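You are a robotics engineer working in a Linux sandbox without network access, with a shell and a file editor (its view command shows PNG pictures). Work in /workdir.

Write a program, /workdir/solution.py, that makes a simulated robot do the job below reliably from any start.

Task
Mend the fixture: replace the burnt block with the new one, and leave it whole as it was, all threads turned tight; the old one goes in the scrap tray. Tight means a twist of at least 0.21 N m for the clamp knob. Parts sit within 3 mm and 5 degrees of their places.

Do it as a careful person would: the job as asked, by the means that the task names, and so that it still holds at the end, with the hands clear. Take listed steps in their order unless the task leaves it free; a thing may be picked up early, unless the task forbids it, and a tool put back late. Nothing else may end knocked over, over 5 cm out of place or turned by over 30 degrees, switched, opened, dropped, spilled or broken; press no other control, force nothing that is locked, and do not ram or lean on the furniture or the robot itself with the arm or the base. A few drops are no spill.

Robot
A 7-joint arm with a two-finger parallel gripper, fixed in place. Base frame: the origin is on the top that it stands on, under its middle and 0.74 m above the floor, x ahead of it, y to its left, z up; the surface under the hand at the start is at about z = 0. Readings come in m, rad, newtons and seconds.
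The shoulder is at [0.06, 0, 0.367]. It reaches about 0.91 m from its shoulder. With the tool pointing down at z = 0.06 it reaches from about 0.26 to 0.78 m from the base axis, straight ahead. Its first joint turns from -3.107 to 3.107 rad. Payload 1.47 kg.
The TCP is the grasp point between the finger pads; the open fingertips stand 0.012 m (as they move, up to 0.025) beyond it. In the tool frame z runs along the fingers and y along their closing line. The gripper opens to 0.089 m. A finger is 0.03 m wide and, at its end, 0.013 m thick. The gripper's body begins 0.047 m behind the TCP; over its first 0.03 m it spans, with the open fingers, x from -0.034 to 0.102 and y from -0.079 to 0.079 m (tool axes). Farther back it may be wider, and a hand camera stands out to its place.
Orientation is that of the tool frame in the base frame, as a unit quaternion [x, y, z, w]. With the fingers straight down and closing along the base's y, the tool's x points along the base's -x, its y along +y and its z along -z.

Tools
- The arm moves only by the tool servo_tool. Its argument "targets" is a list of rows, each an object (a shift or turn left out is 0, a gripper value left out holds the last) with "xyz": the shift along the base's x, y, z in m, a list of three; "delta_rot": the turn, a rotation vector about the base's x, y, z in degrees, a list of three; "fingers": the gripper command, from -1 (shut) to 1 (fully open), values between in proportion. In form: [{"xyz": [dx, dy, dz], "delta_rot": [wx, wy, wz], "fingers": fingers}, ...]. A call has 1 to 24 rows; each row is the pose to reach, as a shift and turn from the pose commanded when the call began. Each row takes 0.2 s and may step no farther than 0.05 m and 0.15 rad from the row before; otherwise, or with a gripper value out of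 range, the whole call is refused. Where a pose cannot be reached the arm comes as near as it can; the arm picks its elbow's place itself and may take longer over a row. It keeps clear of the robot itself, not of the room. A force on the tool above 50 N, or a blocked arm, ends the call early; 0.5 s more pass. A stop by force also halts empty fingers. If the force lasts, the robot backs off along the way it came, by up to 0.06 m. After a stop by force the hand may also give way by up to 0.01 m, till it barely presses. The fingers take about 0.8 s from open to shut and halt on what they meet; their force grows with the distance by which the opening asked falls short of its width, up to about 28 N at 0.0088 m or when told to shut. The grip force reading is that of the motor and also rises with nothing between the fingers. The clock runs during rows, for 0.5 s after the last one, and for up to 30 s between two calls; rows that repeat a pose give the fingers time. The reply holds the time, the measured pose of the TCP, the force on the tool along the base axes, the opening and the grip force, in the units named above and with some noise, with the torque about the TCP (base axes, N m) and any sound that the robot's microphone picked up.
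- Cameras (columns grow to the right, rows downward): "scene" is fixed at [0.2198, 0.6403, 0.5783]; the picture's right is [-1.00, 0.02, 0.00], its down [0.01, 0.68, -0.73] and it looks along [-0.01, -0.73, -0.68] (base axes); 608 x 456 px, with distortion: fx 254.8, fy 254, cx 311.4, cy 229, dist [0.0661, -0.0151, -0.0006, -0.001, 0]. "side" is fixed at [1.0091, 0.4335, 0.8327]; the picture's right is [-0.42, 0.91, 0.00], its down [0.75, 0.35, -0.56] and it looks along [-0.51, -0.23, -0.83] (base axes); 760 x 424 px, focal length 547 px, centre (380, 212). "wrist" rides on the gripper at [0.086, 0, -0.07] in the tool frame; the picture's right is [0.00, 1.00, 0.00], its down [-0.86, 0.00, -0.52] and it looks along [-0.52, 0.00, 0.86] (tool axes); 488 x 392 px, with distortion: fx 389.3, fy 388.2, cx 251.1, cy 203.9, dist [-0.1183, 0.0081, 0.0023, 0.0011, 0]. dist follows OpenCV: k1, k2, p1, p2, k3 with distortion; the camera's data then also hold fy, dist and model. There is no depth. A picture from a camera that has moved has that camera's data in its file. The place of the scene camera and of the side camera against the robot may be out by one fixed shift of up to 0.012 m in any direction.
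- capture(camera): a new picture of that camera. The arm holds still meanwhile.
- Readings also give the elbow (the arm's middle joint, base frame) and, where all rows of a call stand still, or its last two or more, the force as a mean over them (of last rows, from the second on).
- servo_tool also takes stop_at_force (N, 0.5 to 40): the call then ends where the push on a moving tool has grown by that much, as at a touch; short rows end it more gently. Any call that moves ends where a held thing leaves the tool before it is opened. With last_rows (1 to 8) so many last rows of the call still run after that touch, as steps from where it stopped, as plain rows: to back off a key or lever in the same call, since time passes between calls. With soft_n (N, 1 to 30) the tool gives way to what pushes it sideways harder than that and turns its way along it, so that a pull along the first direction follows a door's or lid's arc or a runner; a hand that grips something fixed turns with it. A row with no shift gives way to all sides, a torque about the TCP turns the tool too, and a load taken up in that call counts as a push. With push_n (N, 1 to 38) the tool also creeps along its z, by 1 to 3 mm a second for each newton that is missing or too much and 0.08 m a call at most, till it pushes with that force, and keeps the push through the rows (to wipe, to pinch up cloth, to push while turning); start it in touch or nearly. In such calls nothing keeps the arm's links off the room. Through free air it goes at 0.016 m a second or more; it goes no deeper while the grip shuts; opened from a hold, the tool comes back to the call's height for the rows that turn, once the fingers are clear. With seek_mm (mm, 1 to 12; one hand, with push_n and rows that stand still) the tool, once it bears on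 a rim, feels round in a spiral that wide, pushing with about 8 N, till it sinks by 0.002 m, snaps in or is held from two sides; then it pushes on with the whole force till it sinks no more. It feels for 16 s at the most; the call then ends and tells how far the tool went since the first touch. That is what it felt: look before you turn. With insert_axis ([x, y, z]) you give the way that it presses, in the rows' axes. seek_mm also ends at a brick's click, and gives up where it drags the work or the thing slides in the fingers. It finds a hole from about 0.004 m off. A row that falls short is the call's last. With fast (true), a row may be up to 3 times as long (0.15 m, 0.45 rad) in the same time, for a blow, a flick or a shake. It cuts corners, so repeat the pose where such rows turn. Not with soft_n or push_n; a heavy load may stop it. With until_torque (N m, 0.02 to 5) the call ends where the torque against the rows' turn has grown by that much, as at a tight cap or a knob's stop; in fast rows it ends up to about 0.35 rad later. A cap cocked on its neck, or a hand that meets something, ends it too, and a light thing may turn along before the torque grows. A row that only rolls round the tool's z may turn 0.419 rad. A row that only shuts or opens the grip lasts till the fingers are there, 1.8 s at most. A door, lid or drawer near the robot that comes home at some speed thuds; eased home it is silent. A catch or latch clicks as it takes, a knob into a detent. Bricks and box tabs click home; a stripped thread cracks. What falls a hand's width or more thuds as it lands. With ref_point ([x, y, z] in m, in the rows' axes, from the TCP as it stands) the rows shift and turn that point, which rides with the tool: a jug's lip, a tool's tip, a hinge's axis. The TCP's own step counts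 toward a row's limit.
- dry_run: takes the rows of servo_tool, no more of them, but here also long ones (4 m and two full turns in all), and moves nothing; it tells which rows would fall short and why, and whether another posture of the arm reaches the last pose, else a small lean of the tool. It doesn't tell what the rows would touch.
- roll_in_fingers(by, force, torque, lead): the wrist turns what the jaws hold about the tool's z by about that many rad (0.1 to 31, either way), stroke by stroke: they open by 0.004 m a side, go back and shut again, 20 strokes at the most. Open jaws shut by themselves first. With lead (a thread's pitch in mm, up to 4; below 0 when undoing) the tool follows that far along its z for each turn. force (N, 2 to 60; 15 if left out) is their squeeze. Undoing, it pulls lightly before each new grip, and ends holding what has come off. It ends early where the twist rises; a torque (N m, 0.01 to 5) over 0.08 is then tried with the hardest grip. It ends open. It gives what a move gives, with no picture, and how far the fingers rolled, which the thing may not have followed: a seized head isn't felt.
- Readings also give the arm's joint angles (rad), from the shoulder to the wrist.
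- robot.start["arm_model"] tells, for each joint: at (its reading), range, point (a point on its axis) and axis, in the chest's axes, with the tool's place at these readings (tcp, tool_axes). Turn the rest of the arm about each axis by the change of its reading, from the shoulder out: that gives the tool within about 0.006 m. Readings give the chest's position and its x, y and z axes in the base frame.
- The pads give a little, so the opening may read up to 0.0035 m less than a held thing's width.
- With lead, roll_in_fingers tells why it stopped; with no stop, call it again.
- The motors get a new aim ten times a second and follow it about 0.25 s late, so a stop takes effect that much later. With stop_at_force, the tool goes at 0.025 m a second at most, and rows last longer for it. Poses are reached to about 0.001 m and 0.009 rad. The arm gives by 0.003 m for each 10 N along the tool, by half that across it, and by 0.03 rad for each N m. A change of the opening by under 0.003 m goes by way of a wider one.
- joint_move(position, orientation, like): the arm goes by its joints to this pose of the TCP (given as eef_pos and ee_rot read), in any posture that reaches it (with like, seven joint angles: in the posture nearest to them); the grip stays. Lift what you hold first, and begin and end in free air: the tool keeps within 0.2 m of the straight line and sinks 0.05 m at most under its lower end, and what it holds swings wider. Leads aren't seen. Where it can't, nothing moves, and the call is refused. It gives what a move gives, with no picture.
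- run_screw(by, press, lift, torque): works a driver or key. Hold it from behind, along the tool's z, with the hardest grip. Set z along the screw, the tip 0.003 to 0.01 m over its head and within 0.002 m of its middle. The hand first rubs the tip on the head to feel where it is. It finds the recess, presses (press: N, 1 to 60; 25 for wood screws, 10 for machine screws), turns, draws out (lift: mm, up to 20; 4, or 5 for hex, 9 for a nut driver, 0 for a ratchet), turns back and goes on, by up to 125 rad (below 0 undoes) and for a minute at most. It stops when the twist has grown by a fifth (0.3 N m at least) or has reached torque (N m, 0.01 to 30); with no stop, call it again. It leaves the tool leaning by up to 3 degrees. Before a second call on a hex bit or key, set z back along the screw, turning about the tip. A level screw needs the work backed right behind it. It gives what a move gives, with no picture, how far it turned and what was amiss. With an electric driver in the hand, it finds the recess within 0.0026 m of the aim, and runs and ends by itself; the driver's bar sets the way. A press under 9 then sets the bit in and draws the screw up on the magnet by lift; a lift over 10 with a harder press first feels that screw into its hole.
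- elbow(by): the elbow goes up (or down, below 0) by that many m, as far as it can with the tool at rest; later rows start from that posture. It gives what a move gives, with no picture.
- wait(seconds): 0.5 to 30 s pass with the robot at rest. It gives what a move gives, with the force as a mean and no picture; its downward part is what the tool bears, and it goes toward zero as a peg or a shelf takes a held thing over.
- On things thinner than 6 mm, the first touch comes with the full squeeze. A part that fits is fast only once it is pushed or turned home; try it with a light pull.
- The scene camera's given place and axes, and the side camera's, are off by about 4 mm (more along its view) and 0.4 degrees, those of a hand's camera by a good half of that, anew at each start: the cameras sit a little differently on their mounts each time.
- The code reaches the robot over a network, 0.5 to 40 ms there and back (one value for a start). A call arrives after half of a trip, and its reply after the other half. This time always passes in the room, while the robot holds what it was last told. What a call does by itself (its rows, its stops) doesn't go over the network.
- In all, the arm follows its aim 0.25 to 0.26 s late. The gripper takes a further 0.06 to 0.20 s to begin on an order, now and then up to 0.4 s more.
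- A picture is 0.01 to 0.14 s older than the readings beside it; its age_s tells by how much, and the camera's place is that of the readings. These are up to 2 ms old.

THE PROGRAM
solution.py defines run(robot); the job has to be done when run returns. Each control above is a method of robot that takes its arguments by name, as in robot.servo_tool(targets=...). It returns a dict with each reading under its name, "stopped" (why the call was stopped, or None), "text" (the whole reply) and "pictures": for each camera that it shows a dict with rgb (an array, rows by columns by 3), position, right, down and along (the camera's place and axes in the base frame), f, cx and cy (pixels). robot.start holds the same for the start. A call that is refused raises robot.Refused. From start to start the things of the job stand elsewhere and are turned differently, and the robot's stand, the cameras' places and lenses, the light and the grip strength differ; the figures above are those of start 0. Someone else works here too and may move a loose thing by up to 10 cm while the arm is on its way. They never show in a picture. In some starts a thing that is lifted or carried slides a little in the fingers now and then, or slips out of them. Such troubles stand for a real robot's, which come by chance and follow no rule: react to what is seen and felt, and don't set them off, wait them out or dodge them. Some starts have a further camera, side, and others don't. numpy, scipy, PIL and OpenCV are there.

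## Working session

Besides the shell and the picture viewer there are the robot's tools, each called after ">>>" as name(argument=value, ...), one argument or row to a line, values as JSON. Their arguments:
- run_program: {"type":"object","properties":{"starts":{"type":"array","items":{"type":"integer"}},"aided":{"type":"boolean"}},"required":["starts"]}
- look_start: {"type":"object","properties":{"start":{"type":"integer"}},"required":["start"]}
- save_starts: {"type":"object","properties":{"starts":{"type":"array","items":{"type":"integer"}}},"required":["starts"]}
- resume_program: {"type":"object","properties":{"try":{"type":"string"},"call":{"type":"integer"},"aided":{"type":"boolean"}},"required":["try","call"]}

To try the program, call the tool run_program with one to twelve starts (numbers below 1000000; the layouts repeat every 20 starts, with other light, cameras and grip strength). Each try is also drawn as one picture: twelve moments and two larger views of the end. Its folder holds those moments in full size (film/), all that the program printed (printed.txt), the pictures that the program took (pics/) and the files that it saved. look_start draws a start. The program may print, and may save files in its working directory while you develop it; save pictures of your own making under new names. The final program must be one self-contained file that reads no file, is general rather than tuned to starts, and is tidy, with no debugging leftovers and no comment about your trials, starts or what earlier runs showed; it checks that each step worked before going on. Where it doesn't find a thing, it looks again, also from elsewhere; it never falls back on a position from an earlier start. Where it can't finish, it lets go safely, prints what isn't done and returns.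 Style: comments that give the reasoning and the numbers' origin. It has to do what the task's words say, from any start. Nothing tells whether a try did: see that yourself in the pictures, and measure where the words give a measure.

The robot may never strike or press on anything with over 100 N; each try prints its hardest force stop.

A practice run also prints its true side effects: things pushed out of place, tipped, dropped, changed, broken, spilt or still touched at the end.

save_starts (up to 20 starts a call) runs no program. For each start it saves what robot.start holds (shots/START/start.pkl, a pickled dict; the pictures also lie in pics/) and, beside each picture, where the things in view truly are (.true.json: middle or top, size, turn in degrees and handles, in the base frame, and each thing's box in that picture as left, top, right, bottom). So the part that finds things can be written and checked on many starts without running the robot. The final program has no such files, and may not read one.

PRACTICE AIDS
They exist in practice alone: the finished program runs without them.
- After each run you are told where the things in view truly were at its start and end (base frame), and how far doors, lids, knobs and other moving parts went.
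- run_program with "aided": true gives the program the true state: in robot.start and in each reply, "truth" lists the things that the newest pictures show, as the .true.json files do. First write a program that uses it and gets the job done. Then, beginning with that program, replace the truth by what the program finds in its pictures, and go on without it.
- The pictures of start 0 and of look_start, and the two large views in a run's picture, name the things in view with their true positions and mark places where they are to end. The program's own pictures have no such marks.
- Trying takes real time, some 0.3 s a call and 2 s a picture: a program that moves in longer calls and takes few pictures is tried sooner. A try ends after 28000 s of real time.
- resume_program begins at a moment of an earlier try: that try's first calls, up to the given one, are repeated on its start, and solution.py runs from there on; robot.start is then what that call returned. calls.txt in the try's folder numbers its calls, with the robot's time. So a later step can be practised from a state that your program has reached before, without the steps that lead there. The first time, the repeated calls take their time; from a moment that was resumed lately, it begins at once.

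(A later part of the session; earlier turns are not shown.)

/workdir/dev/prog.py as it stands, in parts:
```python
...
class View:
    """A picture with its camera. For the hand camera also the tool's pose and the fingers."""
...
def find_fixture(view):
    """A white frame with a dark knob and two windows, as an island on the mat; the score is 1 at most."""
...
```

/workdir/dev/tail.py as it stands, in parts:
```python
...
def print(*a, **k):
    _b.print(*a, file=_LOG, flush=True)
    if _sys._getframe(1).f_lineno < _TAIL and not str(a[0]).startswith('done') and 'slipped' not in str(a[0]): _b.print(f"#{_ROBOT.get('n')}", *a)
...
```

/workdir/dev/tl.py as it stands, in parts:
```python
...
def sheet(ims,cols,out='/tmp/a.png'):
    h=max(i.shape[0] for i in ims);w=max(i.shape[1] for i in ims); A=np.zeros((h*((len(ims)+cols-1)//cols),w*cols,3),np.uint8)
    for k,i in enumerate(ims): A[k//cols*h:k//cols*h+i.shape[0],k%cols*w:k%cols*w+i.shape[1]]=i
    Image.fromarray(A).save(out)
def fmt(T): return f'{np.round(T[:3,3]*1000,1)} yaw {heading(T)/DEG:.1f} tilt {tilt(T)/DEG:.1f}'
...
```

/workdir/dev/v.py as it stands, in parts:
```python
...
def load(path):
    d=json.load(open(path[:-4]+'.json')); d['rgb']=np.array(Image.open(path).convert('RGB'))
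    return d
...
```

```bash
cd /workdir; wc dev/p2_robot.py dev/p3_job.py; sed -n 1,330p dev/p2_robot.py
```

```text
  635  4100 32480 dev/p2_robot.py
  558  3693 28901 dev/p3_job.py
 1193  7793 61381 total


# ---------------------------------------------------------------- the arm's build

class Trouble(Exception):
    """A step went wrong in a way that a new look and a new try may mend."""


class Stuck(Exception):
    """The job can't go on."""


# From the robot's data sheet and arm model.
SHOULDER = np.array([0.06, 0.0, 0.367])
UPPER_ARM, FOREARM = 0.2977, 0.3512
WRIST_BACK, WRIST_ASIDE = 0.247, 0.076      # the wrist's centre, from the TCP
REACH = 0.635           # shoulder to wrist; the stretched arm has 0.649
FOLDED = 0.16           # the same, with the elbow 0.1 rad from its end
NEAREST = 0.21          # the TCP from the shoulder's axis; only low down can leaning fingers get nearer
TWIST = 2.65            # the last joint ends at 3.05 rad
FULL_OPENING = 0.089
HIGH = 0.37             # TCP height at which the fingertips are 8 cm over the leaflet, the tallest thing
# The robot's own column and the overhanging plate of its stand, the latter as the side camera shows it.
STAND = [box(320, 355, 0, 100, y=42), box(150, 150, 0, 450, x=60)]
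# A mast stands on that plate's rear left corner. The arm's middle needs this much room from the mast's:
# 25 mm for the mast, 60 mm for a link, and 40 mm that the controller keeps between them.
MAST, MAST_ROOM = np.array([-0.112, 0.17]), 0.125
# The hand as balls (x, y, z, radius; mm, tool frame): body, camera, side box, wrist.
HAND = np.array([(0, 0, -85, 46), (0, 48, -72, 32), (0, -48, -72, 32), (45, 0, -80, 36), (78, 0, -85, 34),
                 (92, 0, -58, 16), (-35, 0, -95, 35), (0, 0, -140, 52), (0, 0, -195, 55), (0, 0, -247, 60)]) * MM
# The forearm as balls (from the wrist toward the elbow, to the arm's right, radius; mm): it is cranked.
FOREARM_BALLS = np.array([(0, -10, 62), (0, 60, 67), (45, 55, 62), (90, 45, 60), (160, 20, 65)]) * MM


def bearing(point):
    return np.arctan2(point[1], point[0] - SHOULDER[0])


def radius(point):
    return norm(point[:2] - SHOULDER[:2])


def outward(point):
    return unit((point - SHOULDER) * (1, 1, 0))


def leaning_out(point, angle):
    """The turn that swings the fingers, at that point, away from the robot."""
    return pose(turn=angle * np.cross(outward(point), UP))


def wrist_centre(T):
    along, out = T[:3, 2], outward(T[:3, 3])
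    return T[:3, 3] - WRIST_BACK * along - WRIST_ASIDE * unit(out - along * (out @ along))


def elbow_above(wrist):
    """Where the elbow is when it is as high as it can be."""
    span = min(norm(wrist - SHOULDER), UPPER_ARM + FOREARM)
    way = unit(wrist - SHOULDER)
    ahead = (UPPER_ARM ** 2 - FOREARM ** 2 + span ** 2) / (2 * span)
    return SHOULDER + ahead * way + np.sqrt(max(UPPER_ARM ** 2 - ahead ** 2, 0)) * unit(UP - way * way[2])


def forearm_centres(T, elbow=None):
    wrist = wrist_centre(T)
    back = unit((elbow_above(wrist) if elbow is None else elbow) - wrist)
    return wrist + FOREARM_BALLS[:, :2] @ (back, unit(np.cross(back, T[:3, 2])))


def wrist_bend(T):
    """The tool's angle to the forearm's axis, in the arm's plane and across it.
    That axis dips 12.75 degrees more than the line from the elbow."""
    wrist = wrist_centre(T)
    out = outward(wrist)
    tool, forearm = (np.arctan2(-way[2], way @ out) for way in (T[:3, 2], wrist - elbow_above(wrist)))
    return tool - forearm - 12.75 * DEG, abs(np.arcsin(T[:3, 2] @ np.cross(UP, out)))


def mast_gap(T):
    return norm(np.linspace(elbow_above(wrist_centre(T)), T[:3, 3], 15)[:, :2] - MAST, axis=1).min() - MAST_ROOM


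def stretch(T):
    return norm(wrist_centre(T) - SHOULDER)


def in_reach(T):
    """T, moved toward the shoulder's axis or away from it as far as the arm needs."""
    while stretch(T) > REACH and radius(T[:3, 3]) > 2 * NEAREST:
        T = pose(-2 * MM * outward(T[:3, 3])) @ T
    while stretch(T) < FOLDED:
        T = pose(2 * MM * outward(T[:3, 3])) @ T
    return T


def lean_and_twist(T):
    """The tool's lean (a rotation vector, in axes that turn with the arm) and the last joint's angle."""
    local = (pose(turn=(0, 0, -bearing(T[:3, 3]))) @ T)[:3, :3]
    lean = unit(np.cross(-UP, local[:, 2])) * np.arccos(np.clip(-local[2, 2], -1, 1))
    return lean, wrapped(-heading(pose(turn=-lean)[:3, :3] @ local))


def tool_pose(point, twist, lean=(0, 0, 0)):
    """The inverse of lean_and_twist."""
    return level(*point[:2], bearing(point), point[2]) @ pose(turn=lean) @ pointing_down((0, 0, 0), np.pi - twist)


def backed_off(T, by):
    return T @ pose((0, 0, -by))


def straight(A, B, stride=0.03):
    """Poses from A to B (without A), close enough together to be rows of one move."""
    turn = turn_between(A, B)
    count = int(max(norm(B[:3, 3] - A[:3, 3]) / stride, norm(turn) / 0.12)) + 1
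    return [nudged(A, np.r_[B[:3, 3] - A[:3, 3], turn] * (k + 1) / count) for k in range(count)]


def arc(A, B, twist, height, bulge):
    """Poses from A to B: up to the height, round the shoulder's axis, and down.
    The twist runs on from the last joint's reading, so that it never meets its end."""
    def polar(T):
        return np.r_[bearing(T[:3, 3]), radius(T[:3, 3]), np.r_[lean_and_twist(T)]]

    start, end = polar(A), polar(B)
    start[-1] = twist + wrapped(start[-1] - twist)
    count = int(max(norm(B[:2, 3] - A[:2, 3]) / 0.02, abs(end[-1] - start[-1]) / 0.2, 2))
    straightens = wrist_bend(A)[0] * wrist_bend(B)[0] < 0      # with a sideways lean the wrist would flip there
    nearest = np.interp(height, (0.1, 0.3), (NEAREST, NEAREST + 0.06))      # higher up, the hand is beside the column
    corners = [A]
    for share in np.linspace(0, 1, count + 1):
        angle, far, *lean, twist = start + share * (end - start)
        if straightens:
            lean[0] = np.interp(share, (0, 0.3, 0.7, 1), (start[2], 0, 0, end[2]))
        far = max(far + bulge * np.sin(np.pi * share), nearest)
        point = np.array([SHOULDER[0] + far * np.cos(angle), far * np.sin(angle), height])
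        corners.append(in_reach(tool_pose(point, twist, lean)))
    corners.append(B)
    return [T for a, b in zip(corners, corners[1:]) for T in straight(a, b)]


def finger_points(opening):
    """Points on both fingers; at the tips so close together that no wall of the tray fits between."""
    tip, half = fingertip(opening) / MM, opening / 2 / MM
    finger = np.vstack([grid(np.linspace(-15, 15, 7), np.linspace(half, half + 13, 4), (tip,)),
                        grid((-15, 0, 15), (half, half + 13), (tip - 14,)),
                        grid((-16, 16), (half + 30,), (tip - 30, tip - 50))]) * MM
    return np.vstack([finger, finger * (1, -1, 1)])


class Arm:
    """The robot's controls, in terms of tool poses."""

    def __init__(self, robot):
        self.robot = robot
        self.note(robot.start)
        self.mount = inv(self.tool) @ camera_pose(robot.start['pictures']['wrist'])
        self.correction = np.eye(4)         # the true hand camera, in the frame of the stated one
        self.before = self.tool             # where the last move began
        self.grip = None                    # the held thing's pose in the tool frame

    def note(self, reply):
        self.reply = reply
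        self.tool = pose(reply['eef_pos'], Rotation.from_quat(reply['ee_rot']).as_rotvec())
        self.opening = reply['width']
        self.joints = reply['joint angles']
        self.twist = self.joints[-1]
        return reply['stopped']

    def do(self, control, **arguments):
        """Call a control; returns why it stopped, or None."""
        try:
            return self.note(getattr(self.robot, control)(**arguments))
        except self.robot.Refused as refusal:
            raise Trouble(f'{control} was refused: {refusal}')

    def view(self, picture):
        return View(picture, self.mount, self.correction, self.opening)

    def picture(self, camera):
        return self.robot.capture(camera=camera)['pictures'][camera]

    def follow(self, path, **options):
        """Run the poses as rows. They count from the measured pose, which makes up for any sag."""
        start = self.before = self.tool
        for first in range(0, len(path), 24):
            leg = path[first:first + 24]
            rows = [{'xyz': (T[:3, 3] - start[:3, 3]).tolist(), 'delta_rot': (turn_between(start, T) / DEG).tolist()}
                    for T in leg]
            stopped = self.do('servo_tool', targets=rows, **options)
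            if stopped:
                return stopped
            start = leg[-1]
        return None

    def feel_to(self, goal, force):
        """A slow straight move that ends at a touch; says whether it did."""
        return bool(self.follow(straight(self.tool, goal, 5 * MM), stop_at_force=force))

    def settle(self, goal, about=(0, 0, 0), force=6):
        """Bring a point of the tool frame to within 0.45 mm: a single move misses by up to 1 mm."""
        for _ in range(7):
            miss, askew = apply(goal, about) - apply(self.tool, about), norm(turn_between(self.tool, goal))
            if norm(miss[:2]) < 0.45 * MM and abs(miss[2]) < 0.8 * MM and askew < 0.6 * DEG:
                break
            if self.feel_to(goal, force):
                break

    def set_opening(self, opening):
        self.do('servo_tool', targets=[{'fingers': float(np.clip(2 * opening / FULL_OPENING - 1, -1, 1))}])

    def raise_elbow(self):
        """Clearances are reckoned with the elbow up; swung aside, it could meet the leaflet or a wall."""
        for allowed in (3 * MM, 15 * MM, 15 * MM):
            if self.elbow_droop() > allowed:
                self.do('elbow', by=float(self.elbow_droop() + 3 * MM))

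    def elbow_droop(self):
        return elbow_above(wrist_centre(self.tool))[2] - self.reply['elbow'][2]

    def swing(self, T, like):
        """Go to T by the joints, in the posture nearest to these angles."""
        orientation = Rotation.from_matrix(T[:3, :3]).as_quat().tolist()
        self.do('joint_move', position=T[:3, 3].tolist(), orientation=orientation, like=np.array(like).tolist())


# ---------------------------------------------------------------- the bench

class Thing:
    def __init__(self, name, shape, T=None):
        self.name, self.shape, self.pose = name, shape, T
        self.cramped = []       # places (xy) where it could be had only with a makeshift grip
        self.doubted = {}       # for each check, whether it held things up last time

    def in_doubt(self, check, passed):
        """A failed check calls for a fresh start. If it then fails again, the picture is at fault (the hand's
        shade dulls colours and edges), and the work goes on by feel."""
        self.doubted[check] = not passed and not self.doubted.get(check)
        return self.doubted[check]


PLAY = 10 * MM          # between each open finger and the thing
MAP_CELL = 5 * MM


def map_index(xy):
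    cells = np.clip(((xy - BENCH_CORNER) / MAP_CELL).round(), 0, (BENCH_SIZE / MAP_CELL).astype(int) - 1)
    return tuple(np.moveaxis(cells.astype(int), -1, 0))


class Bench:
    """What stands where, and how the hand gets about among it."""

    def __init__(self, robot):
        self.arm = Arm(robot)
        self.cameras = [name for name in robot.start['pictures'] if name != 'wrist']
        self.overviews = [View(robot.start['pictures'][name]) for name in self.cameras]
        self.overviews.append(self.arm.view(robot.start['pictures']['wrist']))
        self.outline = bench_outline(self.overviews)
        self.frame = None                   # the pose of the fixture's base
        self.leaflet = Thing('leaflet', LEAFLET)
        self.tray = Thing('scrap tray', TRAY)
        self.knob = Thing('knob', KNOB)
        self.plate = Thing('guide plate', PLATE)
        self.burnt = Thing('burnt block', BURNT)
        self.sound = Thing('sound block', BLOCK)
        self.new = Thing('new block', BLOCK)
        self.parts = [self.knob, self.plate, self.burnt, self.sound, self.new]
        self.things = self.parts + [self.tray, self.leaflet]
        self.held = None
        self.free = np.zeros(bench_cells(MAP_CELL).shape[:2], bool)     # where bare mat was seen
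        self.failed = []                    # tool poses that led to trouble

    # -- room

    def solids(self, things):
        """(solid, pose) of the fixture's base and of those things that lie at a known place."""
        placed = [(solid, thing.pose) for thing in things if thing.pose is not None and thing is not self.held
                  for solid in thing.shape.walls]
        return placed + [(solid, self.frame) for solid in FRAME if self.frame is not None]

    def clearance(self, poses, opening=None, empty=False):
        """Over these tool poses: the least gap at the fingers and the load, and that at the hand and forearm."""
        fine = finger_points(self.arm.opening if opening is None else opening)
        if self.held and not empty:
            fine = np.vstack([fine, apply(self.arm.grip, self.held.shape.points)])
        centres = np.array([np.vstack([apply(T, fine), apply(T, HAND[:, :3]), forearm_centres(T)]) for T in poses])
        distance = centres[..., 2].copy()
        for solid, T in self.solids(self.things):
            distance = np.minimum(distance, solid.distance(apply(inv(T), centres)))
        hand = np.s_[:, :-len(FOREARM_BALLS)]       # the arm itself keeps its links off its stand
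        for solid in STAND:
            distance[hand] = np.minimum(distance[hand], solid.distance(centres[hand]))
        room = distance[:, len(fine):] - np.r_[HAND[:, 3], FOREARM_BALLS[:, 2]]
        return distance[:, :len(fine)].min(), min(room.min(), *map(mast_gap, poses))

    def overhang(self, T):
        """How far the hand stands out over the bench's outline."""
        return (self.outline.distance(apply(T, HAND[:, :3])) + HAND[:, 3]).max()

    def effort(self, T, opening=None, gap=0.8 * MM, empty=False):
        """What speaks against a tool pose; infinite where it can't be taken."""
        lean, twist = lean_and_twist(T)
        if not FOLDED < stretch(T) < REACH or abs(twist) > TWIST or (radius(T[:3, 3]) < NEAREST and T[2, 3] > 0.1):
            return np.inf
        fine, room = self.clearance([T], opening, empty)
        if fine < gap or room < 0:
            return np.inf
        tried = sum(1.5 * (1 - apart / 0.08) for F in self.failed       # what failed will fail close by, too
                    if (apart := norm(T[:3, 3] - F[:3, 3])) < 0.08 and norm(turn_between(T, F)) < 20 * DEG)
        # A sideways lean uses up travel of the last joint; with the wrist nearly straight, it may flip it over.
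        bend, sideways = wrist_bend(T)
        flips = sideways > max(8 * DEG, 3 * bend) or bend < 0 and norm(lean) > 15 * DEG
        return (0.1 * abs(twist - self.arm.twist) + max(abs(twist) + 1.2 * sideways - 2, 0) + norm(lean) + 1.5 * flips
                + max(1 - room / (30 * MM), 0) + max(self.overhang(T) / 0.1, 0) + tried)

    def travel(self, goal):
        """Go there by the lowest clear way: what slips from low down stays upright and near."""
        arm = self.arm
        ends = min(*self.clearance([arm.tool, goal]), 15 * MM) - 1.5 * MM
        lowest = max(arm.tool[2, 3], goal[2, 3])
        heights = [lowest + by for by in (0, 0.02, 0.04, 0.07, 0.12, 0.2) if lowest + by < HIGH] + [max(HIGH, lowest)]
        bulges = {bulge: abs(bulge) / 2 for bulge in (0, -0.03, -0.06, 0.06, -0.14, 0.14)}
        if self.held:                   # keep it 10 cm in from the bench's edge
            for bulge in bulges:
                way = np.array(arc(arm.tool, goal, arm.twist, lowest, bulge))[:, :3, 3]
                bulges[bulge] += max(self.outline.distance(way).max() + 0.1, 0)
        ways = sorted(itertools.product(heights, bulges), key=lambda way: way[0] + bulges[way[1]])
        paths = (arc(arm.tool, goal, arm.twist, *way) for way in ways)
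```

```bash
cd /workdir; sed -n 330,640p dev/p2_robot.py
```

```text
        paths = (arc(arm.tool, goal, arm.twist, *way) for way in ways)
        if norm(goal[:3, 3] - arm.tool[:3, 3]) < 0.12 and norm(turn_between(arm.tool, goal)) < 15 * DEG:
            paths = itertools.chain([straight(arm.tool, goal)], paths)
        path, widest = None, min(ends, 5 * MM)
        for way in paths:               # the first that is as clear as its ends; failing that, the clearest
            gap = min(self.clearance(way))
            if gap >= widest:
                path, widest = way, gap
                if gap >= ends:
                    break
        stopped = self.go_along(path + [goal]) if path else 'no way there is clear'     # a last row to come to rest
        self.check_load()
        if stopped or norm(arm.tool[:3, 3] - goal[:3, 3]) > 6 * MM or norm(turn_between(arm.tool, goal)) > 3 * DEG:
            self.failed.append(goal)
            if not path:
                self.step_out()
            raise Trouble(f'the hand did not get to {goal[:3, 3].round(3)}: {stopped or "it fell short"}')
        arm.raise_elbow()
        if arm.elbow_droop() > 25 * MM and self.forearm_room() < 30 * MM:
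            self.failed += [goal] * 3
            raise Trouble('the elbow will not go up, and the forearm has too little room')

    def forearm_room(self):
        centres = forearm_centres(self.arm.tool, self.arm.reply['elbow'])
        return min(((solid.distance(apply(inv(T), centres)) - FOREARM_BALLS[:, 2]).min()
                    for solid, T in self.solids(self.things)), default=np.inf)

    def go_along(self, path):
        """A wall may stand at the mat's edge, 2 cm beyond the outline: from near there on, the hand feels its way."""
        arm = self.arm
        for outside, leg in itertools.groupby(path, lambda T: self.overhang(T) > 15 * MM):
            stopped = arm.follow(list(leg), **({'stop_at_force': 10} if outside else {}))
            if stopped:
                self.check_load()
                arm.feel_to(straight(arm.tool, arm.before, 0.02)[0], 15)
                return stopped
        return None

    def step_out(self):
        """Hemmed in, the hand goes a few centimetres to where it has most room."""
        arm = self.arm
        least = min(*self.clearance([arm.tool]), 5 * MM) - 1.5 * MM
        ways = [straight(arm.tool, in_reach(pose(step) @ arm.tool), 0.01)
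                for step in grid((-40, 0, 40), (-40, 0, 40), (15,)) * MM]
        ways = [way for way in ways if min(self.clearance(way)) > least]
        self.go_along(max(ways, key=lambda way: sum(self.clearance(way[-1:])), default=[]))

    def rise(self):
        """Up to where nothing is in the way. Close to its column the arm first goes outward; close to
        the mast it can't rise far, so there it also goes ahead, once the fingers are higher than the leaflet."""
        arm = self.arm
        point = arm.tool[:3, 3]
        if radius(point) < 0.28 and point[2] < 0.25:
            way_out = straight(arm.tool, pose((0.3 - radius(point)) * outward(point) + 0.04 * UP) @ arm.tool)
            if min(self.clearance(way_out)) > 0:
                arm.follow(way_out)
        lack = max(HIGH - arm.tool[2, 3], 0)
        goals = [in_reach(pose((ahead, 0, lack)) @ arm.tool) for ahead in np.arange(0, 0.3, 0.02)]
        goal = next((T for T in goals if mast_gap(T) > 0), goals[0])
        if goal is not goals[0]:
            arm.follow(straight(arm.tool, raised(arm.tool, max(lack - 0.07, 0))))
        arm.follow(straight(arm.tool, goal))
        self.check_load()

    def unwind(self, limit):
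        """Joints 5 and 7, or 1 and 3, can get wound against each other till one has no travel left.
        Straight moves don't undo that; a move by the joints, high over the bench, does."""
        arm = self.arm
        twist = np.clip(lean_and_twist(arm.tool)[1], -2, 2)
        if abs(arm.joints[4]) > max(limit, 2):
            self.rise()
            for lean in (0, 30, 50):        # the straighter the wrist ends, the less the tool strays on the way
                with contextlib.suppress(Trouble):
                    if arm.tool[2, 3] > HIGH - 0.1 and abs(arm.joints[4]) > 2:
                        goal = in_reach(tool_pose(arm.tool[:3, 3], twist, (0, -lean * DEG, 0)))
                        arm.swing(goal, [*arm.joints[:4], 0, 1 - lean * DEG, twist])
            self.check_load()
        if abs(arm.joints[2]) > limit:
            self.travel(tool_pose(self.over_bench(0.41), twist))     # the upper arm is plumb there: nothing else moves
            arm.swing(arm.tool, [bearing(arm.tool[:3, 3]), 0, 0, *arm.joints[3:]])

    def check_load(self):
        """Notice an empty hand, and note that the thing is to be sought below it."""
        if self.held and (self.arm.opening < 8 * MM or self.arm.reply['grasp_force'] < 2):
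            self.lose()

    def lose(self):
        thing, self.held = self.held, None
        T = self.arm.tool @ self.arm.grip
        back = (self.arm.before - self.arm.tool)[:2, 3]         # the arm runs on some 6 cm before it stops
        thing.pose = thing.shape.resting(level(0, 0, heading(T)), T[:2, 3] + unit(back) * min(norm(back), 0.06))
        raise Trouble(f'the {thing.name} has slipped out of the fingers')

    # -- looking

    def look(self, at=None):
        """A picture of the hand camera; whatever else is known to be there may hide edges of the thing looked at."""
        view = self.arm.view(self.arm.picture('wrist'))
        if self.held and self.held is not at:
            view.cover(self.held.shape.solids, view.tool @ self.arm.grip)
        if not self.held:
            self.free |= bench_map([view], 'mat', 0, MAP_CELL)
            self.free &= ~bench_map([view], 'orange', 0.01, MAP_CELL) & ~bench_map([view], 'red', 0.01, MAP_CELL)
        if at and at is not self.held:
            view.screens += self.solids([thing for thing in self.things if thing is not at])
        return view

    def viewpoint(self, point, distance, unlike=()):
        """Go where the point shows just above the fingers (24 degrees off the tool's axis, from the camera),
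        that far beyond the TCP; and from another side than in the given views."""
        camera = self.arm.mount[:3, 3]

        def aimed(twist, lean, far):
            beside = camera[0] - (far - camera[2]) * np.tan(24 * DEG)
            return tool_pose(point, twist, (0, -lean * DEG, 0)) @ pose((-beside, 0, -far))

        def effort(T):
            alike = sum(norm(turn_between(view.tool, T)) < 70 * DEG for view in unlike)
            return self.effort(T, gap=15 * MM) + 5 * norm(T[:3, 3] - point) + alike

        leans = (0, 12, 25, 40) if radius(point) > 0.3 else (0, 12, -15, -30)       # degrees outward
        best = min((aimed(twist, lean, distance + farther) for lean in leans for farther in (0, 0.05, 0.15)
                    for twist in [self.arm.twist, *np.arange(-150, 151, 30) * DEG]), key=effort)
        if effort(best) == np.inf:
            raise Trouble(f'there is no room to look at {point.round(3)}')
        self.travel(best)

    def lookalikes(self, thing, view):
        """The pixels of other things that have this one's colour, and of the leaflet, which pictures every part."""
        others = {'orange': [self.burnt, self.sound, self.new], 'black': [self.burnt]}
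        mask = np.zeros_like(view.open)
        for other in others.get(thing.shape.colours[0][0], []) + [self.leaflet]:
            if other is not thing and other is not self.held and other.pose is not None:
                mask |= view.silhouette(other.shape.solids, other.pose, grow=2)
        return mask

    def recognise(self, thing, views, guess):
        """The likeness and pose of the best match in the pictures, starting from the guess."""
        shape = thing.shape

        def fitted(T):
            T = fit_at_rest(shape, views, T)
            taken = any(other.pose is not None and norm(other.pose[:3, 3] - T[:3, 3]) < 8 * MM
                        for other in self.parts if other is not thing and other.shape.solids is shape.solids)
            borne = -6 < shape.lowest(T) / MM < STUD_TOP + 15        # neither sunk nor afloat, as far as one view tells
            score = likeness(shape, views, T) if borne and not taken else 0
            score *= 0.6 if wrong_face(shape, views, T) else 1
            return score, T

        def plausible(match):
            """Things mostly stand upright, and on something. What shows few edges fits easily:
            a block's underside, or a thing that is mostly outside the picture."""
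            score, T = match
            upright = (0.05 if shape is PLATE and abs(T[2, 2]) > 0.9 else 0.2) * (tilt(T) < 30 * DEG)
            shown = views[-1].inside(views[-1].pixels(apply(T, shape.points)), 0).mean()
            return score * min(shown / 0.6, 1) * (1 + upright + 0.1 * (abs(shape.off_floor(T)) < MM))

        matches = [fitted(guess)]
        if matches[0][0] < SURE:
            for blob, point in blobs(views[-1], shape, self.lookalikes(thing, views[-1])):
                covers = [fit_blob(shape, views[-1], blob, point, rest, any_height=True) for rest in shape.rests]
                matches += [fitted(T) for overlap, T in covers if overlap > 0.5]
            if shape is PLATE:
                matches += [fitted(T @ face) for T in propped_plates(views[-1], apply(guess, shape.middle))
                            for face in (np.eye(4), shape.upended)]
        score, T = max(matches, key=plausible)
        if 0.2 < score < SURE:          # it may lean on something
            matches += [fitted(nudged(T, np.r_[0, 0, 0, sign * 17 * DEG * T[:3, axis]], shape.middle))
                        for axis in range(3) if abs(T[2, axis]) < 0.8 for sign in (1, -1)]
        score, T = max(matches, key=plausible)
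        if shape.marks.size and (tilt(T) > 45 * DEG or 0.2 < score < SURE):
            matches.append(fitted(T @ shape.upended))
        score, T = max(matches, key=plausible)
        swapped = thing.pose is not None and T[:3, 0] @ thing.pose[:3, 0] < 0      # both ends look alike: keep them
        return score, T @ level(0, 0, np.pi * swapped)

    def over_bench(self, far):
        """The point high over the bench, that far from the shoulder's axis, that is farthest from its edges."""
        points = [apply(level(SHOULDER[0], 0, angle), (far, 0, HIGH)) for angle in np.arange(-110, 111, 5) * DEG]
        return min(points, key=self.outline.distance)

    def sweep(self):
        """Look over the whole bench from high up; yields the new views from each place."""
        self.rise()
        for far in (0.45, 0.32, 0.62):
            views = self.ring_of_views(self.over_bench(far), HIGH)
            yield views + [View(self.arm.picture(name)) for name in self.cameras]

    def guesses(self, thing):
        """Where to seek a thing: where it was, then round there from higher up, then everywhere."""
        def seen_in(views):
            return sightings(thing.shape, views, lambda view: self.lookalikes(thing, view))[:3]

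        if thing.pose is not None:
            yield thing.pose
            self.viewpoint(thing.pose[:3, 3], 0.3)
            yield from seen_in([self.look()])
        for views in self.sweep():
            yield from seen_in(views)

    def locate(self, thing):
        """Find the thing and measure it from close by; returns the views that show it.
        One view tells its height poorly, so unless it plainly lies flat on a floor, two are taken."""
        shape = thing.shape
        distance = 0.17 if thing is self.tray else 0.13 if thing is self.plate else 0.10
        if self.arm.opening < 0.05:         # shut fingers would hide it
            self.arm.set_opening(0.06)
        for T in self.guesses(thing):
            views = []
            for _ in range(3):
                aim = apply(T, shape.middle)
                try:
                    self.viewpoint(aim, distance, unlike=views[-1:])
                except Trouble:
                    break
                views = views[-1:] + [self.look(thing)]
                score, T = self.recognise(thing, views[-1:], T)
                if score < FAINT:
                    break
                centred = norm(apply(T, shape.middle) - aim) < 30 * MM
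                flat = tilt(T) < 1 * DEG and (shape.is_round or abs(shape.off_floor(T)) < 0.5 * MM)
                if score >= SURE and centred and flat:
                    thing.pose = T
                    return views[-1:]
                if len(views) == 2:
                    score, both = self.recognise(thing, views, T)
                    if score >= LIKELY:
                        thing.pose = both
                        return views
        raise Stuck(f'the {thing.name} is nowhere to be seen')

    def survey(self):
        """Find everything before anything is taken apart."""
        self.arm.set_opening(FULL_OPENING)
        self.rise()
        self.arm.raise_elbow()
        self.unwind(0.7)
        for views in itertools.chain([self.overviews], self.sweep()):
            score, T = max((find_fixture(view) for view in views), key=lambda match: match[0])
            if score > 0.6 and self.survey_from(T):
                break
        else:
            raise Stuck('the fixture is nowhere to be seen')
        self.calibrate()
        for thing in (self.tray, self.new):
            found = sightings(thing.shape, self.overviews, lambda view: view.silhouette(FIXTURE.solids, self.frame, 6))
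            thing.pose = found[0] if found else None
            if thing.pose is None:
                self.locate(thing)

    def ring_of_views(self, centre, height, aside=0.0):
        """Four views, a quarter turn apart. aside (m) shifts them toward the camera's side, and to the
        left and right in turn: without that, a roll of the camera would pass for a turn of the thing."""
        views = []
        for k, twist in enumerate(np.array([-135, -45, 45, 135]) * DEG * (1 if self.arm.twist < 0 else -1)):
            T = in_reach(tool_pose(np.r_[centre[:2], height], twist) @ pose((aside, aside * (-1) ** k, 0)))
            while min(self.clearance([T])) < 15 * MM and T[2, 3] < HIGH:
                T = in_reach(raised(T, 0.02))
            self.travel(T)
            views.append(self.look())
        return views

    def survey_from(self, guess):
        """Look all round from above the supposed fixture; says whether it is the fixture."""
        views = self.ring_of_views(guess[:3, 3], HIGH)
        score, T = max((find_fixture(view) for view in views[:2]), key=lambda match: match[0])
        T = fit_pose(FIXTURE, views, T, LYING_FLAT)
        self.overviews = self.overviews + views
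        self.outline = bench_outline(self.overviews)
        if score < 0.6:
            return False
        self.frame = T
        self.plate.pose, self.knob.pose = self.seat(PLATE_SEAT), self.seat(KNOB_SEAT)
        self.leaflet.pose = fit_pose(LEAFLET, views, find_leaflet(self.overviews, T)[1], LYING_FLAT)
        return True

    def seat(self, height, x=0):
        return self.frame @ pose((x * MM, 0, height * MM))

    def calibrate(self):
        """Fit the fixture and the camera's true mount together: the mount's error turns with the hand."""
        views = self.ring_of_views(self.frame[:3, 3], 0.17, 0.035)
        for view in views:
            view.screens += [(solid, self.knob.pose) for solid in KNOB.solids]

        def model(x):
            self.arm.correction = pose(x[6:9], x[9:])
            for view in views:
                view.pose = view.given @ self.arm.correction
            return nudged(self.frame, x)

        mount_error = (3 * MM,) * 3 + (0.5 * DEG,) * 3      # a little over the stated 2 mm and 0.2 degrees
        self.frame = fit_edges(FIXTURE, views, model, LYING_FLAT + mount_error, (12, 9, 6, 4, 3, 2, 2))
        if agreement(FIXTURE, views, self.frame) < 0.5:
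            raise Trouble('the fixture could not be measured')
        self.plate.pose, self.knob.pose = self.seat(PLATE_SEAT), self.seat(KNOB_SEAT)
        orange = {x: self.orange_in_window(views, x) for x in (-POCKET_X, POCKET_X)}
        self.pocket = min(orange, key=orange.get)
        if orange[self.pocket] > 0.3 or orange[-self.pocket] < 0.5:
            raise Trouble('it is not plain which block is burnt')
        self.burnt.pose, self.sound.pose = self.seat(POCKET_FLOOR, self.pocket), self.seat(POCKET_FLOOR, -self.pocket)

    def orange_in_window(self, views, x):
        points = apply(self.seat(POCKET_FLOOR + 20, x), grid(np.linspace(-9, 9, 5), (-3, 0, 3), (0,)) * MM)
        seen, orange = np.hstack([np.array(view.sample('orange', points)) & view.shows(points) for view in views])
        return orange.sum() / max(seen.sum(), 1)
```

```bash
cd /workdir/dev; cat > /tmp/t30.py <<'E'
from tl import *
import sys
d='../runs/051_start1049/pics/'
ims=[]
for f in sorted(glob.glob(d+'*.png')):
    pic=_v.load(f)
    v=View(pic,mount,np.eye(4),.089) if 'wrist' in f else View(pic)
    s,T=find_fixture(v)
    print(os.path.basename(f),round(float(s),2),fmt(T),{k:round(float(m.mean()),2) for k,m in v.masks.items()})
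    if os.path.basename(f) in('000_scene.png','000_side.png','009_wrist.png','088_wrist.png'):
        c=np.zeros_like(v.rgb)
        for k,col in dict(mat=(0,160,0),white=(255,255,255),black=(60,60,60),orange=(255,150,0),red=(255,0,0)).items(): c[v.masks[k]]=col
        ims+= [v.rgb,c]
sheet(ims,2)
E
OMP_NUM_THREADS=1 PYTHONPATH=. python3 /tmp/t30.py
```

```text
Traceback (most recent call last):
  File "/tmp/t30.py", line 1, in <module>
    from tl import *
  File "/workdir/dev/tl.py", line 1, in <module>
    from prog import *
  File "/workdir/dev/prog.py", line 17, in <module>
    import cv2
ModuleNotFoundError: No module named 'cv2'
```

```bash
cd /workdir/dev; sed -i 's/^import sys/import sys, v as _v/' t30.py; OMP_NUM_THREADS=1 python3 t30.py
```

```text
000_scene.png 0.96 [206. 426.   0.] yaw 90.0 tilt 0.0 {'mat': 0.33, 'white': 0.56, 'black': 0.09, 'orange': 0.0, 'red': 0.01, 'print': 0.11}
000_side.png 0.94 [198. 414.   0.] yaw 90.0 tilt 0.0 {'mat': 0.25, 'white': 0.62, 'black': 0.1, 'orange': 0.0, 'red': 0.02, 'print': 0.18}
000_wrist.png 0.3 [334. 250.   0.] yaw 85.0 tilt 0.0 {'mat': 0.0, 'white': 0.3, 'black': 0.0, 'orange': 0.01, 'red': 0.0, 'print': 0.05}
006_wrist.png 0.35 [310. 254.   0.] yaw 45.0 tilt 0.0 {'mat': 0.0, 'white': 0.46, 'black': 0.0, 'orange': 0.01, 'red': 0.04, 'print': 0.12}
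009_wrist.png 0.36 [ 66. 250.   0.] yaw 165.0 tilt 0.0 {'mat': 0.0, 'white': 0.52, 'black': 0.0, 'orange': 0.0, 'red': 0.0, 'print': 0.15}
011_wrist.png 0.44 [-26. 450.   0.] yaw 145.0 tilt 0.0 {'mat': 0.0, 'white': 0.62, 'black': 0.01, 'orange': 0.0, 'red': 0.0, 'print': 0.25}
014_wrist.png 0.44 [-14. 470.   0.] yaw 135.0 tilt 0.0 {'mat': 0.0, 'white': 0.63, 'black': 0.04, 'orange': 0.0, 'red': 0.03, 'print': 0.21}
017_wrist.png 0.43 [ -2. 462.   0.] yaw 130.0 tilt 0.0 {'mat': 0.0, 'white': 0.69, 'black': 0.01, 'orange': 0.0, 'red': 0.04, 'print': 0.27}
020_wrist.png 0.41 [-14. 446.   0.] yaw 140.0 tilt 0.0 {'mat': 0.0, 'white': 0.6, 'black': 0.01, 'orange': 0.01, 'red': 0.0, 'print': 0.27}
023_wrist.png 0.36 [ 62. 270.   0.] yaw 140.0 tilt 0.0 {'mat': 0.0, 'white': 0.55, 'black': 0.0, 'orange': 0.0, 'red': 0.01, 'print': 0.2}
026_wrist.png 0.38 [ 30. 566.   0.] yaw 95.0 tilt 0.0 {'mat': 0.0, 'white': 0.58, 'black': 0.0, 'orange': 0.0, 'red': 0.03, 'print': 0.16}
027_scene.png 0.54 [454. 778.   0.] yaw 90.0 tilt 0.0 {'mat': 0.2, 'white': 0.72, 'black': 0.06, 'orange': 0.0, 'red': 0.01, 'print': 0.09}
028_side.png 0.94 [198. 414.   0.] yaw 90.0 tilt 0.0 {'mat': 0.25, 'white': 0.62, 'black': 0.1, 'orange': 0.0, 'red': 0.02, 'print': 0.18}
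031_wrist.png 0.38 [302. 254.   0.] yaw 130.0 tilt 0.0 {'mat': 0.0, 'white': 0.46, 'black': 0.0, 'orange': 0.01, 'red': 0.04, 'print': 0.11}
033_wrist.png 0.36 [ 66. 250.   0.] yaw 165.0 tilt 0.0 {'mat': 0.0, 'white': 0.53, 'black': 0.0, 'orange': 0.0, 'red': 0.0, 'print': 0.15}
036_wrist.png 0.44 [-26. 454.   0.] yaw 140.0 tilt 0.0 {'mat': 0.0, 'white': 0.6, 'black': 0.01, 'orange': 0.0, 'red': 0.0, 'print': 0.25}
038_wrist.png 0.44 [-10. 470.   0.] yaw 130.0 tilt 0.0 {'mat': 0.0, 'white': 0.67, 'black': 0.02, 'orange': 0.0, 'red': 0.03, 'print': 0.22}
042_wrist.png 0.44 [ -2. 478.   0.] yaw 125.0 tilt 0.0 {'mat': 0.0, 'white': 0.6, 'black': 0.01, 'orange': 0.0, 'red': 0.02, 'print': 0.24}
045_wrist.png 0.41 [-10. 462.   0.] yaw 130.0 tilt 0.0 {'mat': 0.0, 'white': 0.49, 'black': 0.01, 'orange': 0.0, 'red': 0.0, 'print': 0.18}
047_wrist.png 0.38 [290. 250.   0.] yaw 135.0 tilt 0.0 {'mat': 0.0, 'white': 0.46, 'black': 0.0, 'orange': 0.0, 'red': 0.0, 'print': 0.16}
051_wrist.png 0.37 [294. 226.   0.] yaw 165.0 tilt 0.0 {'mat': 0.0, 'white': 0.6, 'black': 0.0, 'orange': 0.0, 'red': 0.02, 'print': 0.15}
052_scene.png 0.97 [206. 426.   0.] yaw 90.0 tilt 0.0 {'mat': 0.33, 'white': 0.54, 'black': 0.1, 'orange': 0.0, 'red': 0.01, 'print': 0.06}
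053_side.png 0.94 [198. 414.   0.] yaw 90.0 tilt 0.0 {'mat': 0.25, 'white': 0.62, 'black': 0.1, 'orange': 0.0, 'red': 0.02, 'print': 0.17}
056_wrist.png 0.35 [222. 586.   0.] yaw 130.0 tilt 0.0 {'mat': 0.0, 'white': 0.46, 'black': 0.0, 'orange': 0.01, 'red': 0.04, 'print': 0.11}
058_wrist.png 0.35 [ 66. 250.   0.] yaw 165.0 tilt 0.0 {'mat': 0.0, 'white': 0.52, 'black': 0.0, 'orange': 0.0, 'red': 0.0, 'print': 0.15}
061_wrist.png 0.43 [-30. 450.   0.] yaw 145.0 tilt 0.0 {'mat': 0.0, 'white': 0.63, 'black': 0.0, 'orange': 0.0, 'red': 0.0, 'print': 0.28}
063_wrist.png 0.43 [-18. 470.   0.] yaw 130.0 tilt 0.0 {'mat': 0.0, 'white': 0.68, 'black': 0.01, 'orange': 0.0, 'red': 0.03, 'print': 0.25}
066_wrist.png 0.37 [-70. 582.   0.] yaw 135.0 tilt 0.0 {'mat': 0.0, 'white': 0.63, 'black': 0.06, 'orange': 0.01, 'red': 0.03, 'print': 0.16}
068_wrist.png 0.43 [ 22. 538.   0.] yaw 85.0 tilt 0.0 {'mat': 0.0, 'white': 0.64, 'black': 0.04, 'orange': 0.0, 'red': 0.0, 'print': 0.28}
072_wrist.png 0.39 [286. 286.   0.] yaw 125.0 tilt 0.0 {'mat': 0.0, 'white': 0.6, 'black': 0.01, 'orange': 0.01, 'red': 0.05, 'print': 0.21}
076_wrist.png 0.38 [-46. 738.   0.] yaw 90.0 tilt 0.0 {'mat': 0.0, 'white': 0.62, 'black': 0.0, 'orange': 0.0, 'red': 0.04, 'print': 0.14}
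077_scene.png 0.97 [206. 426.   0.] yaw 90.0 tilt 0.0 {'mat': 0.24, 'white': 0.6, 'black': 0.15, 'orange': 0.0, 'red': 0.01, 'print': 0.07}
078_side.png 0.94 [198. 414.   0.] yaw 90.0 tilt 0.0 {'mat': 0.25, 'white': 0.61, 'black': 0.11, 'orange': 0.0, 'red': 0.02, 'print': 0.2}
081_wrist.png 0.35 [222. 582.   0.] yaw 130.0 tilt 0.0 {'mat': 0.0, 'white': 0.46, 'black': 0.0, 'orange': 0.01, 'red': 0.04, 'print': 0.12}
083_wrist.png 0.35 [ 66. 250.   0.] yaw 165.0 tilt 0.0 {'mat': 0.0, 'white': 0.52, 'black': 0.0, 'orange': 0.0, 'red': 0.0, 'print': 0.15}
086_wrist.png 0.43 [-26. 450.   0.] yaw 145.0 tilt 0.0 {'mat': 0.0, 'white': 0.62, 'black': 0.01, 'orange': 0.0, 'red': 0.0, 'print': 0.25}
088_wrist.png 0.43 [-14. 470.   0.] yaw 135.0 tilt 0.0 {'mat': 0.0, 'white': 0.66, 'black': 0.01, 'orange': 0.0, 'red': 0.03, 'print': 0.23}
```

View /tmp/a.png

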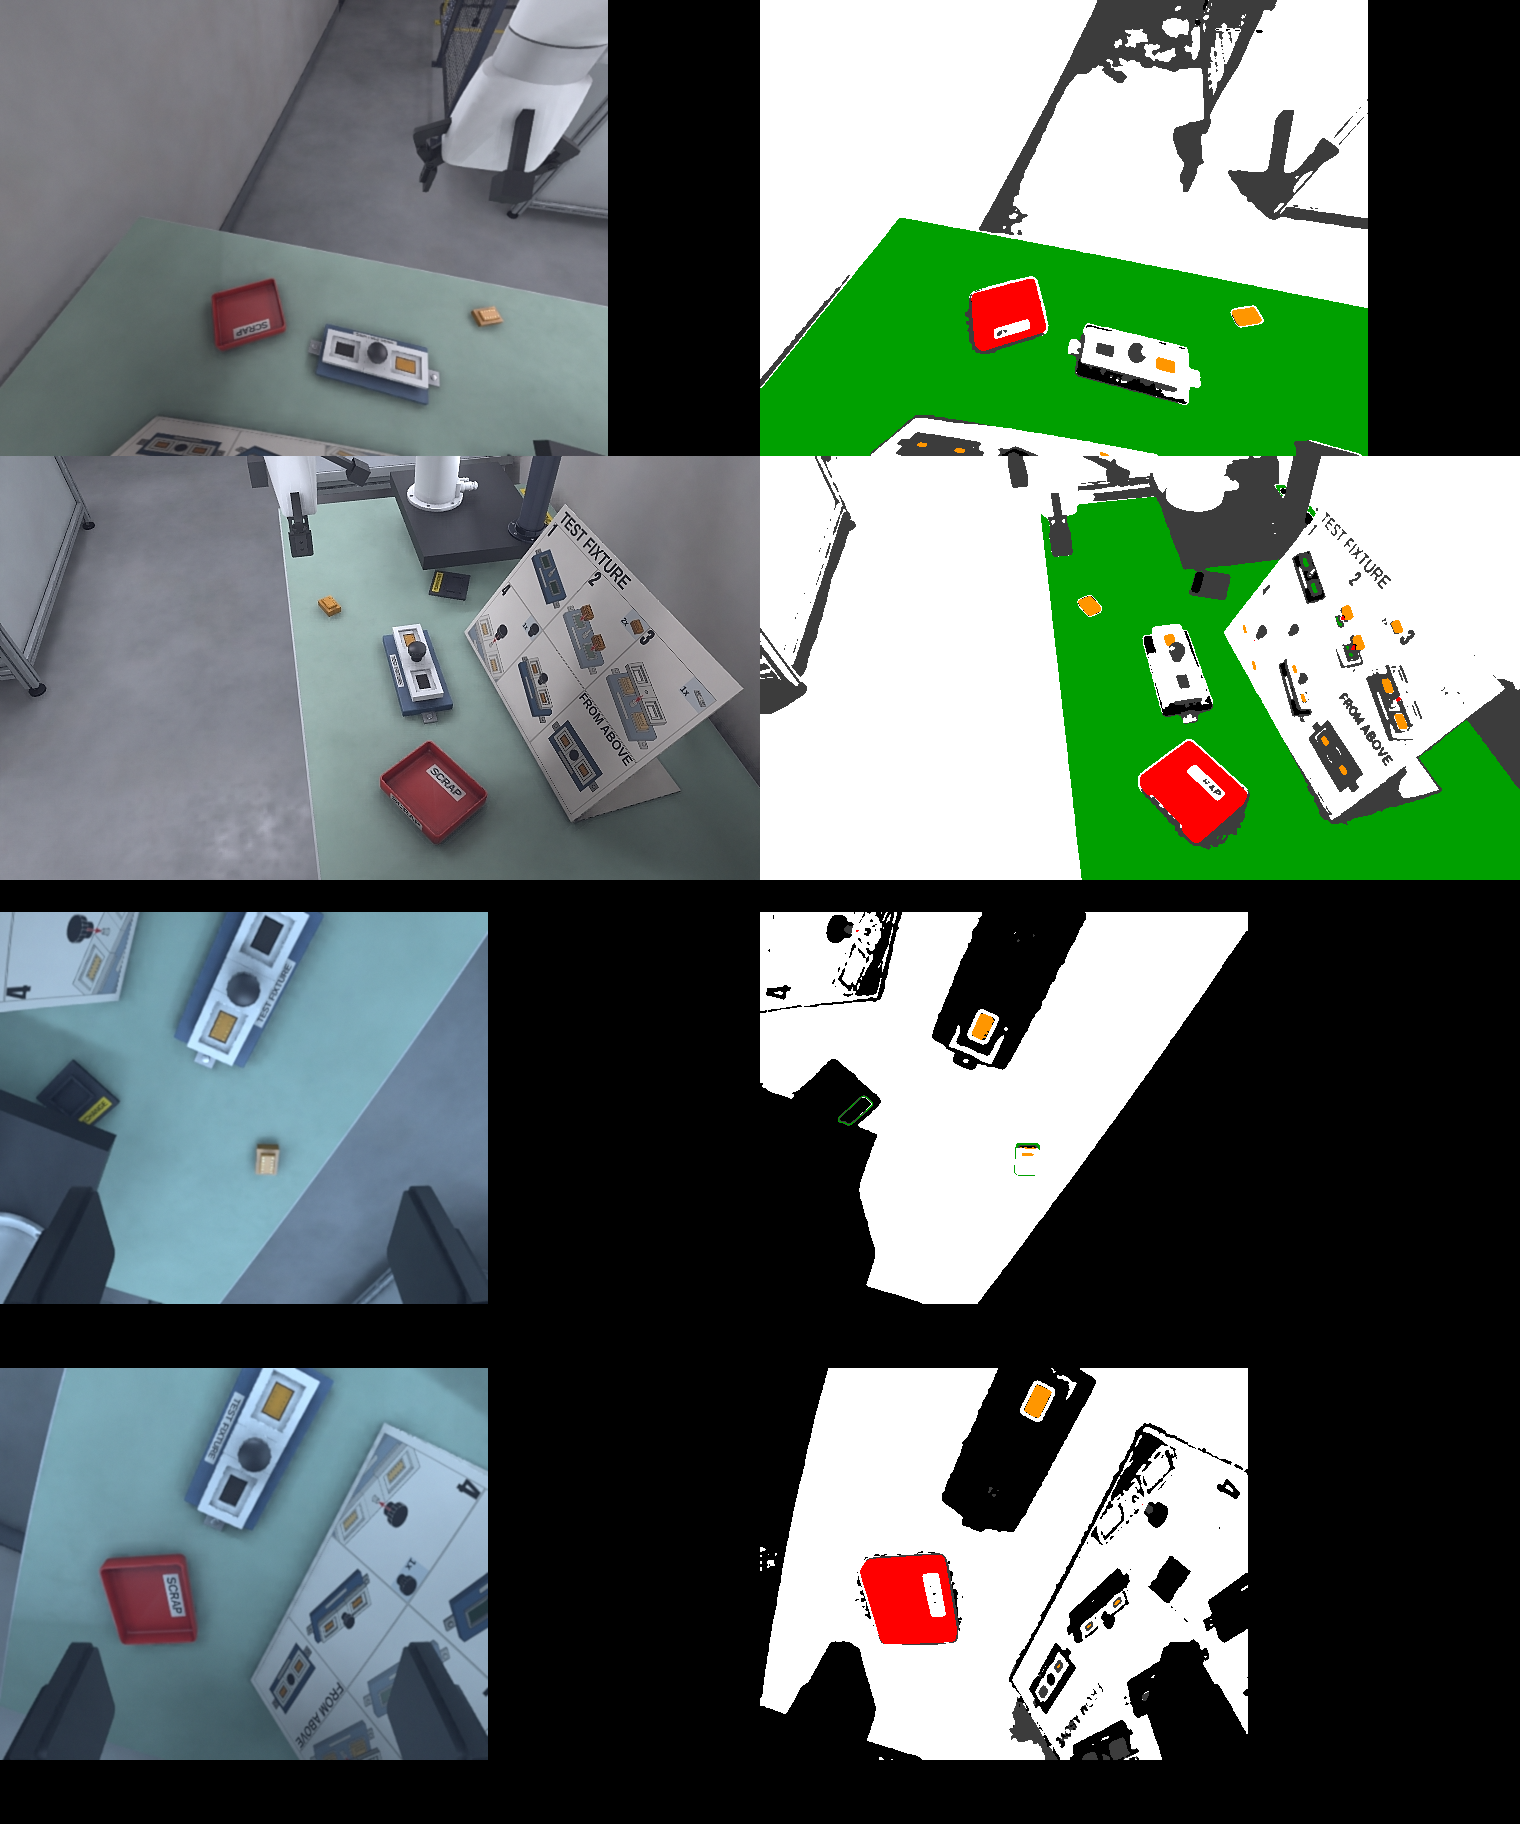

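```bash
cd /workdir; ls shots | wc -l; ls shots | tr '\n' ' '; ls shots/1 shots/1/pics; ls runs | wc -l
```

```text
45
0 1 10 103 11 12 123 13 14 143 15 16 17 18 19 2 20 21 23 24 25 26 27 28 29 3 30 31 32 33 34 35 36 37 38 39 4 43 5 6 63 7 8 83 9 shots/1:
pics
start.pkl

shots/1/pics:
000_scene.json
000_scene.png
000_scene.true.json
000_side.json
000_side.png
000_side.true.json
000_wrist.json
000_wrist.png
000_wrist.true.json
184
```

>>> save_starts(
  starts=[5000,5001,5002,5003,5004,5005,5006,5007,5008,5009,5010,5011,5012,5013,5014,5015,5016,5017,5018,5019],
)

```text
shots/5000: start.pkl, pics/000_scene.true.json, pics/000_wrist.true.json, pics/000_side.true.json
shots/5001: start.pkl, pics/000_scene.true.json, pics/000_wrist.true.json, pics/000_side.true.json
shots/5002: start.pkl, pics/000_scene.true.json, pics/000_wrist.true.json, pics/000_side.true.json
shots/5003: start.pkl, pics/000_scene.true.json, pics/000_wrist.true.json, pics/000_side.true.json
shots/5004: start.pkl, pics/000_scene.true.json, pics/000_wrist.true.json, pics/000_side.true.json
shots/5005: start.pkl, pics/000_scene.true.json, pics/000_wrist.true.json, pics/000_side.true.json
shots/5006: start.pkl, pics/000_scene.true.json, pics/000_wrist.true.json, pics/000_side.true.json
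shots/5007: start.pkl, pics/000_scene.true.json, pics/000_wrist.true.json, pics/000_side.true.json
shots/5008: start.pkl, pics/000_scene.true.json, pics/000_wrist.true.json, pics/000_side.true.json
shots/5009: start.pkl, pics/000_scene.true.json, pics/000_wrist.true.json, pics/000_side.true.json
shots/5010: start.pkl, pics/000_scene.true.json, pics/000_wrist.true.json, pics/000_side.true.json
shots/5011: start.pkl, pics/000_scene.true.json, pics/000_wrist.true.json, pics/000_side.true.json
shots/5012: start.pkl, pics/000_scene.true.json, pics/000_wrist.true.json, pics/000_side.true.json
shots/5013: start.pkl, pics/000_scene.true.json, pics/000_wrist.true.json, pics/000_side.true.json
shots/5014: start.pkl, pics/000_scene.true.json, pics/000_wrist.true.json, pics/000_side.true.json
shots/5015: start.pkl, pics/000_scene.true.json, pics/000_wrist.true.json, pics/000_side.true.json
shots/5016: start.pkl, pics/000_scene.true.json, pics/000_wrist.true.json, pics/000_side.true.json
shots/5017: start.pkl, pics/000_scene.true.json, pics/000_wrist.true.json, pics/000_side.true.json
shots/5018: start.pkl, pics/000_scene.true.json, pics/000_wrist.true.json, pics/000_side.true.json
shots/5019: start.pkl, pics/000_scene.true.json, pics/000_wrist.true.json, pics/000_side.true.json
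```

>>> save_starts(
  starts=[5020,5021,5022,5023,5024,5025,5026,5027,5028,5029,5030,5031,5032,5033,5034,5035,5036,5037,5038,5039],
)

```text
shots/5020: start.pkl, pics/000_scene.true.json, pics/000_wrist.true.json, pics/000_side.true.json
shots/5021: start.pkl, pics/000_scene.true.json, pics/000_wrist.true.json, pics/000_side.true.json
shots/5022: start.pkl, pics/000_scene.true.json, pics/000_wrist.true.json, pics/000_side.true.json
shots/5023: start.pkl, pics/000_scene.true.json, pics/000_wrist.true.json, pics/000_side.true.json
shots/5024: start.pkl, pics/000_scene.true.json, pics/000_wrist.true.json, pics/000_side.true.json
shots/5025: start.pkl, pics/000_scene.true.json, pics/000_wrist.true.json, pics/000_side.true.json
shots/5026: start.pkl, pics/000_scene.true.json, pics/000_wrist.true.json, pics/000_side.true.json
shots/5027: start.pkl, pics/000_scene.true.json, pics/000_wrist.true.json, pics/000_side.true.json
shots/5028: start.pkl, pics/000_scene.true.json, pics/000_wrist.true.json, pics/000_side.true.json
shots/5029: start.pkl, pics/000_scene.true.json, pics/000_wrist.true.json, pics/000_side.true.json
shots/5030: start.pkl, pics/000_scene.true.json, pics/000_wrist.true.json, pics/000_side.true.json
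shots/5031: start.pkl, pics/000_scene.true.json, pics/000_wrist.true.json, pics/000_side.true.json
shots/5032: start.pkl, pics/000_scene.true.json, pics/000_wrist.true.json, pics/000_side.true.json
shots/5033: start.pkl, pics/000_scene.true.json, pics/000_wrist.true.json, pics/000_side.true.json
shots/5034: start.pkl, pics/000_scene.true.json, pics/000_wrist.true.json, pics/000_side.true.json
shots/5035: start.pkl, pics/000_scene.true.json, pics/000_wrist.true.json, pics/000_side.true.json
shots/5036: start.pkl, pics/000_scene.true.json, pics/000_wrist.true.json, pics/000_side.true.json
shots/5037: start.pkl, pics/000_scene.true.json, pics/000_wrist.true.json, pics/000_side.true.json
shots/5038: start.pkl, pics/000_scene.true.json, pics/000_wrist.true.json, pics/000_side.true.json
shots/5039: start.pkl, pics/000_scene.true.json, pics/000_wrist.true.json, pics/000_side.true.json
```

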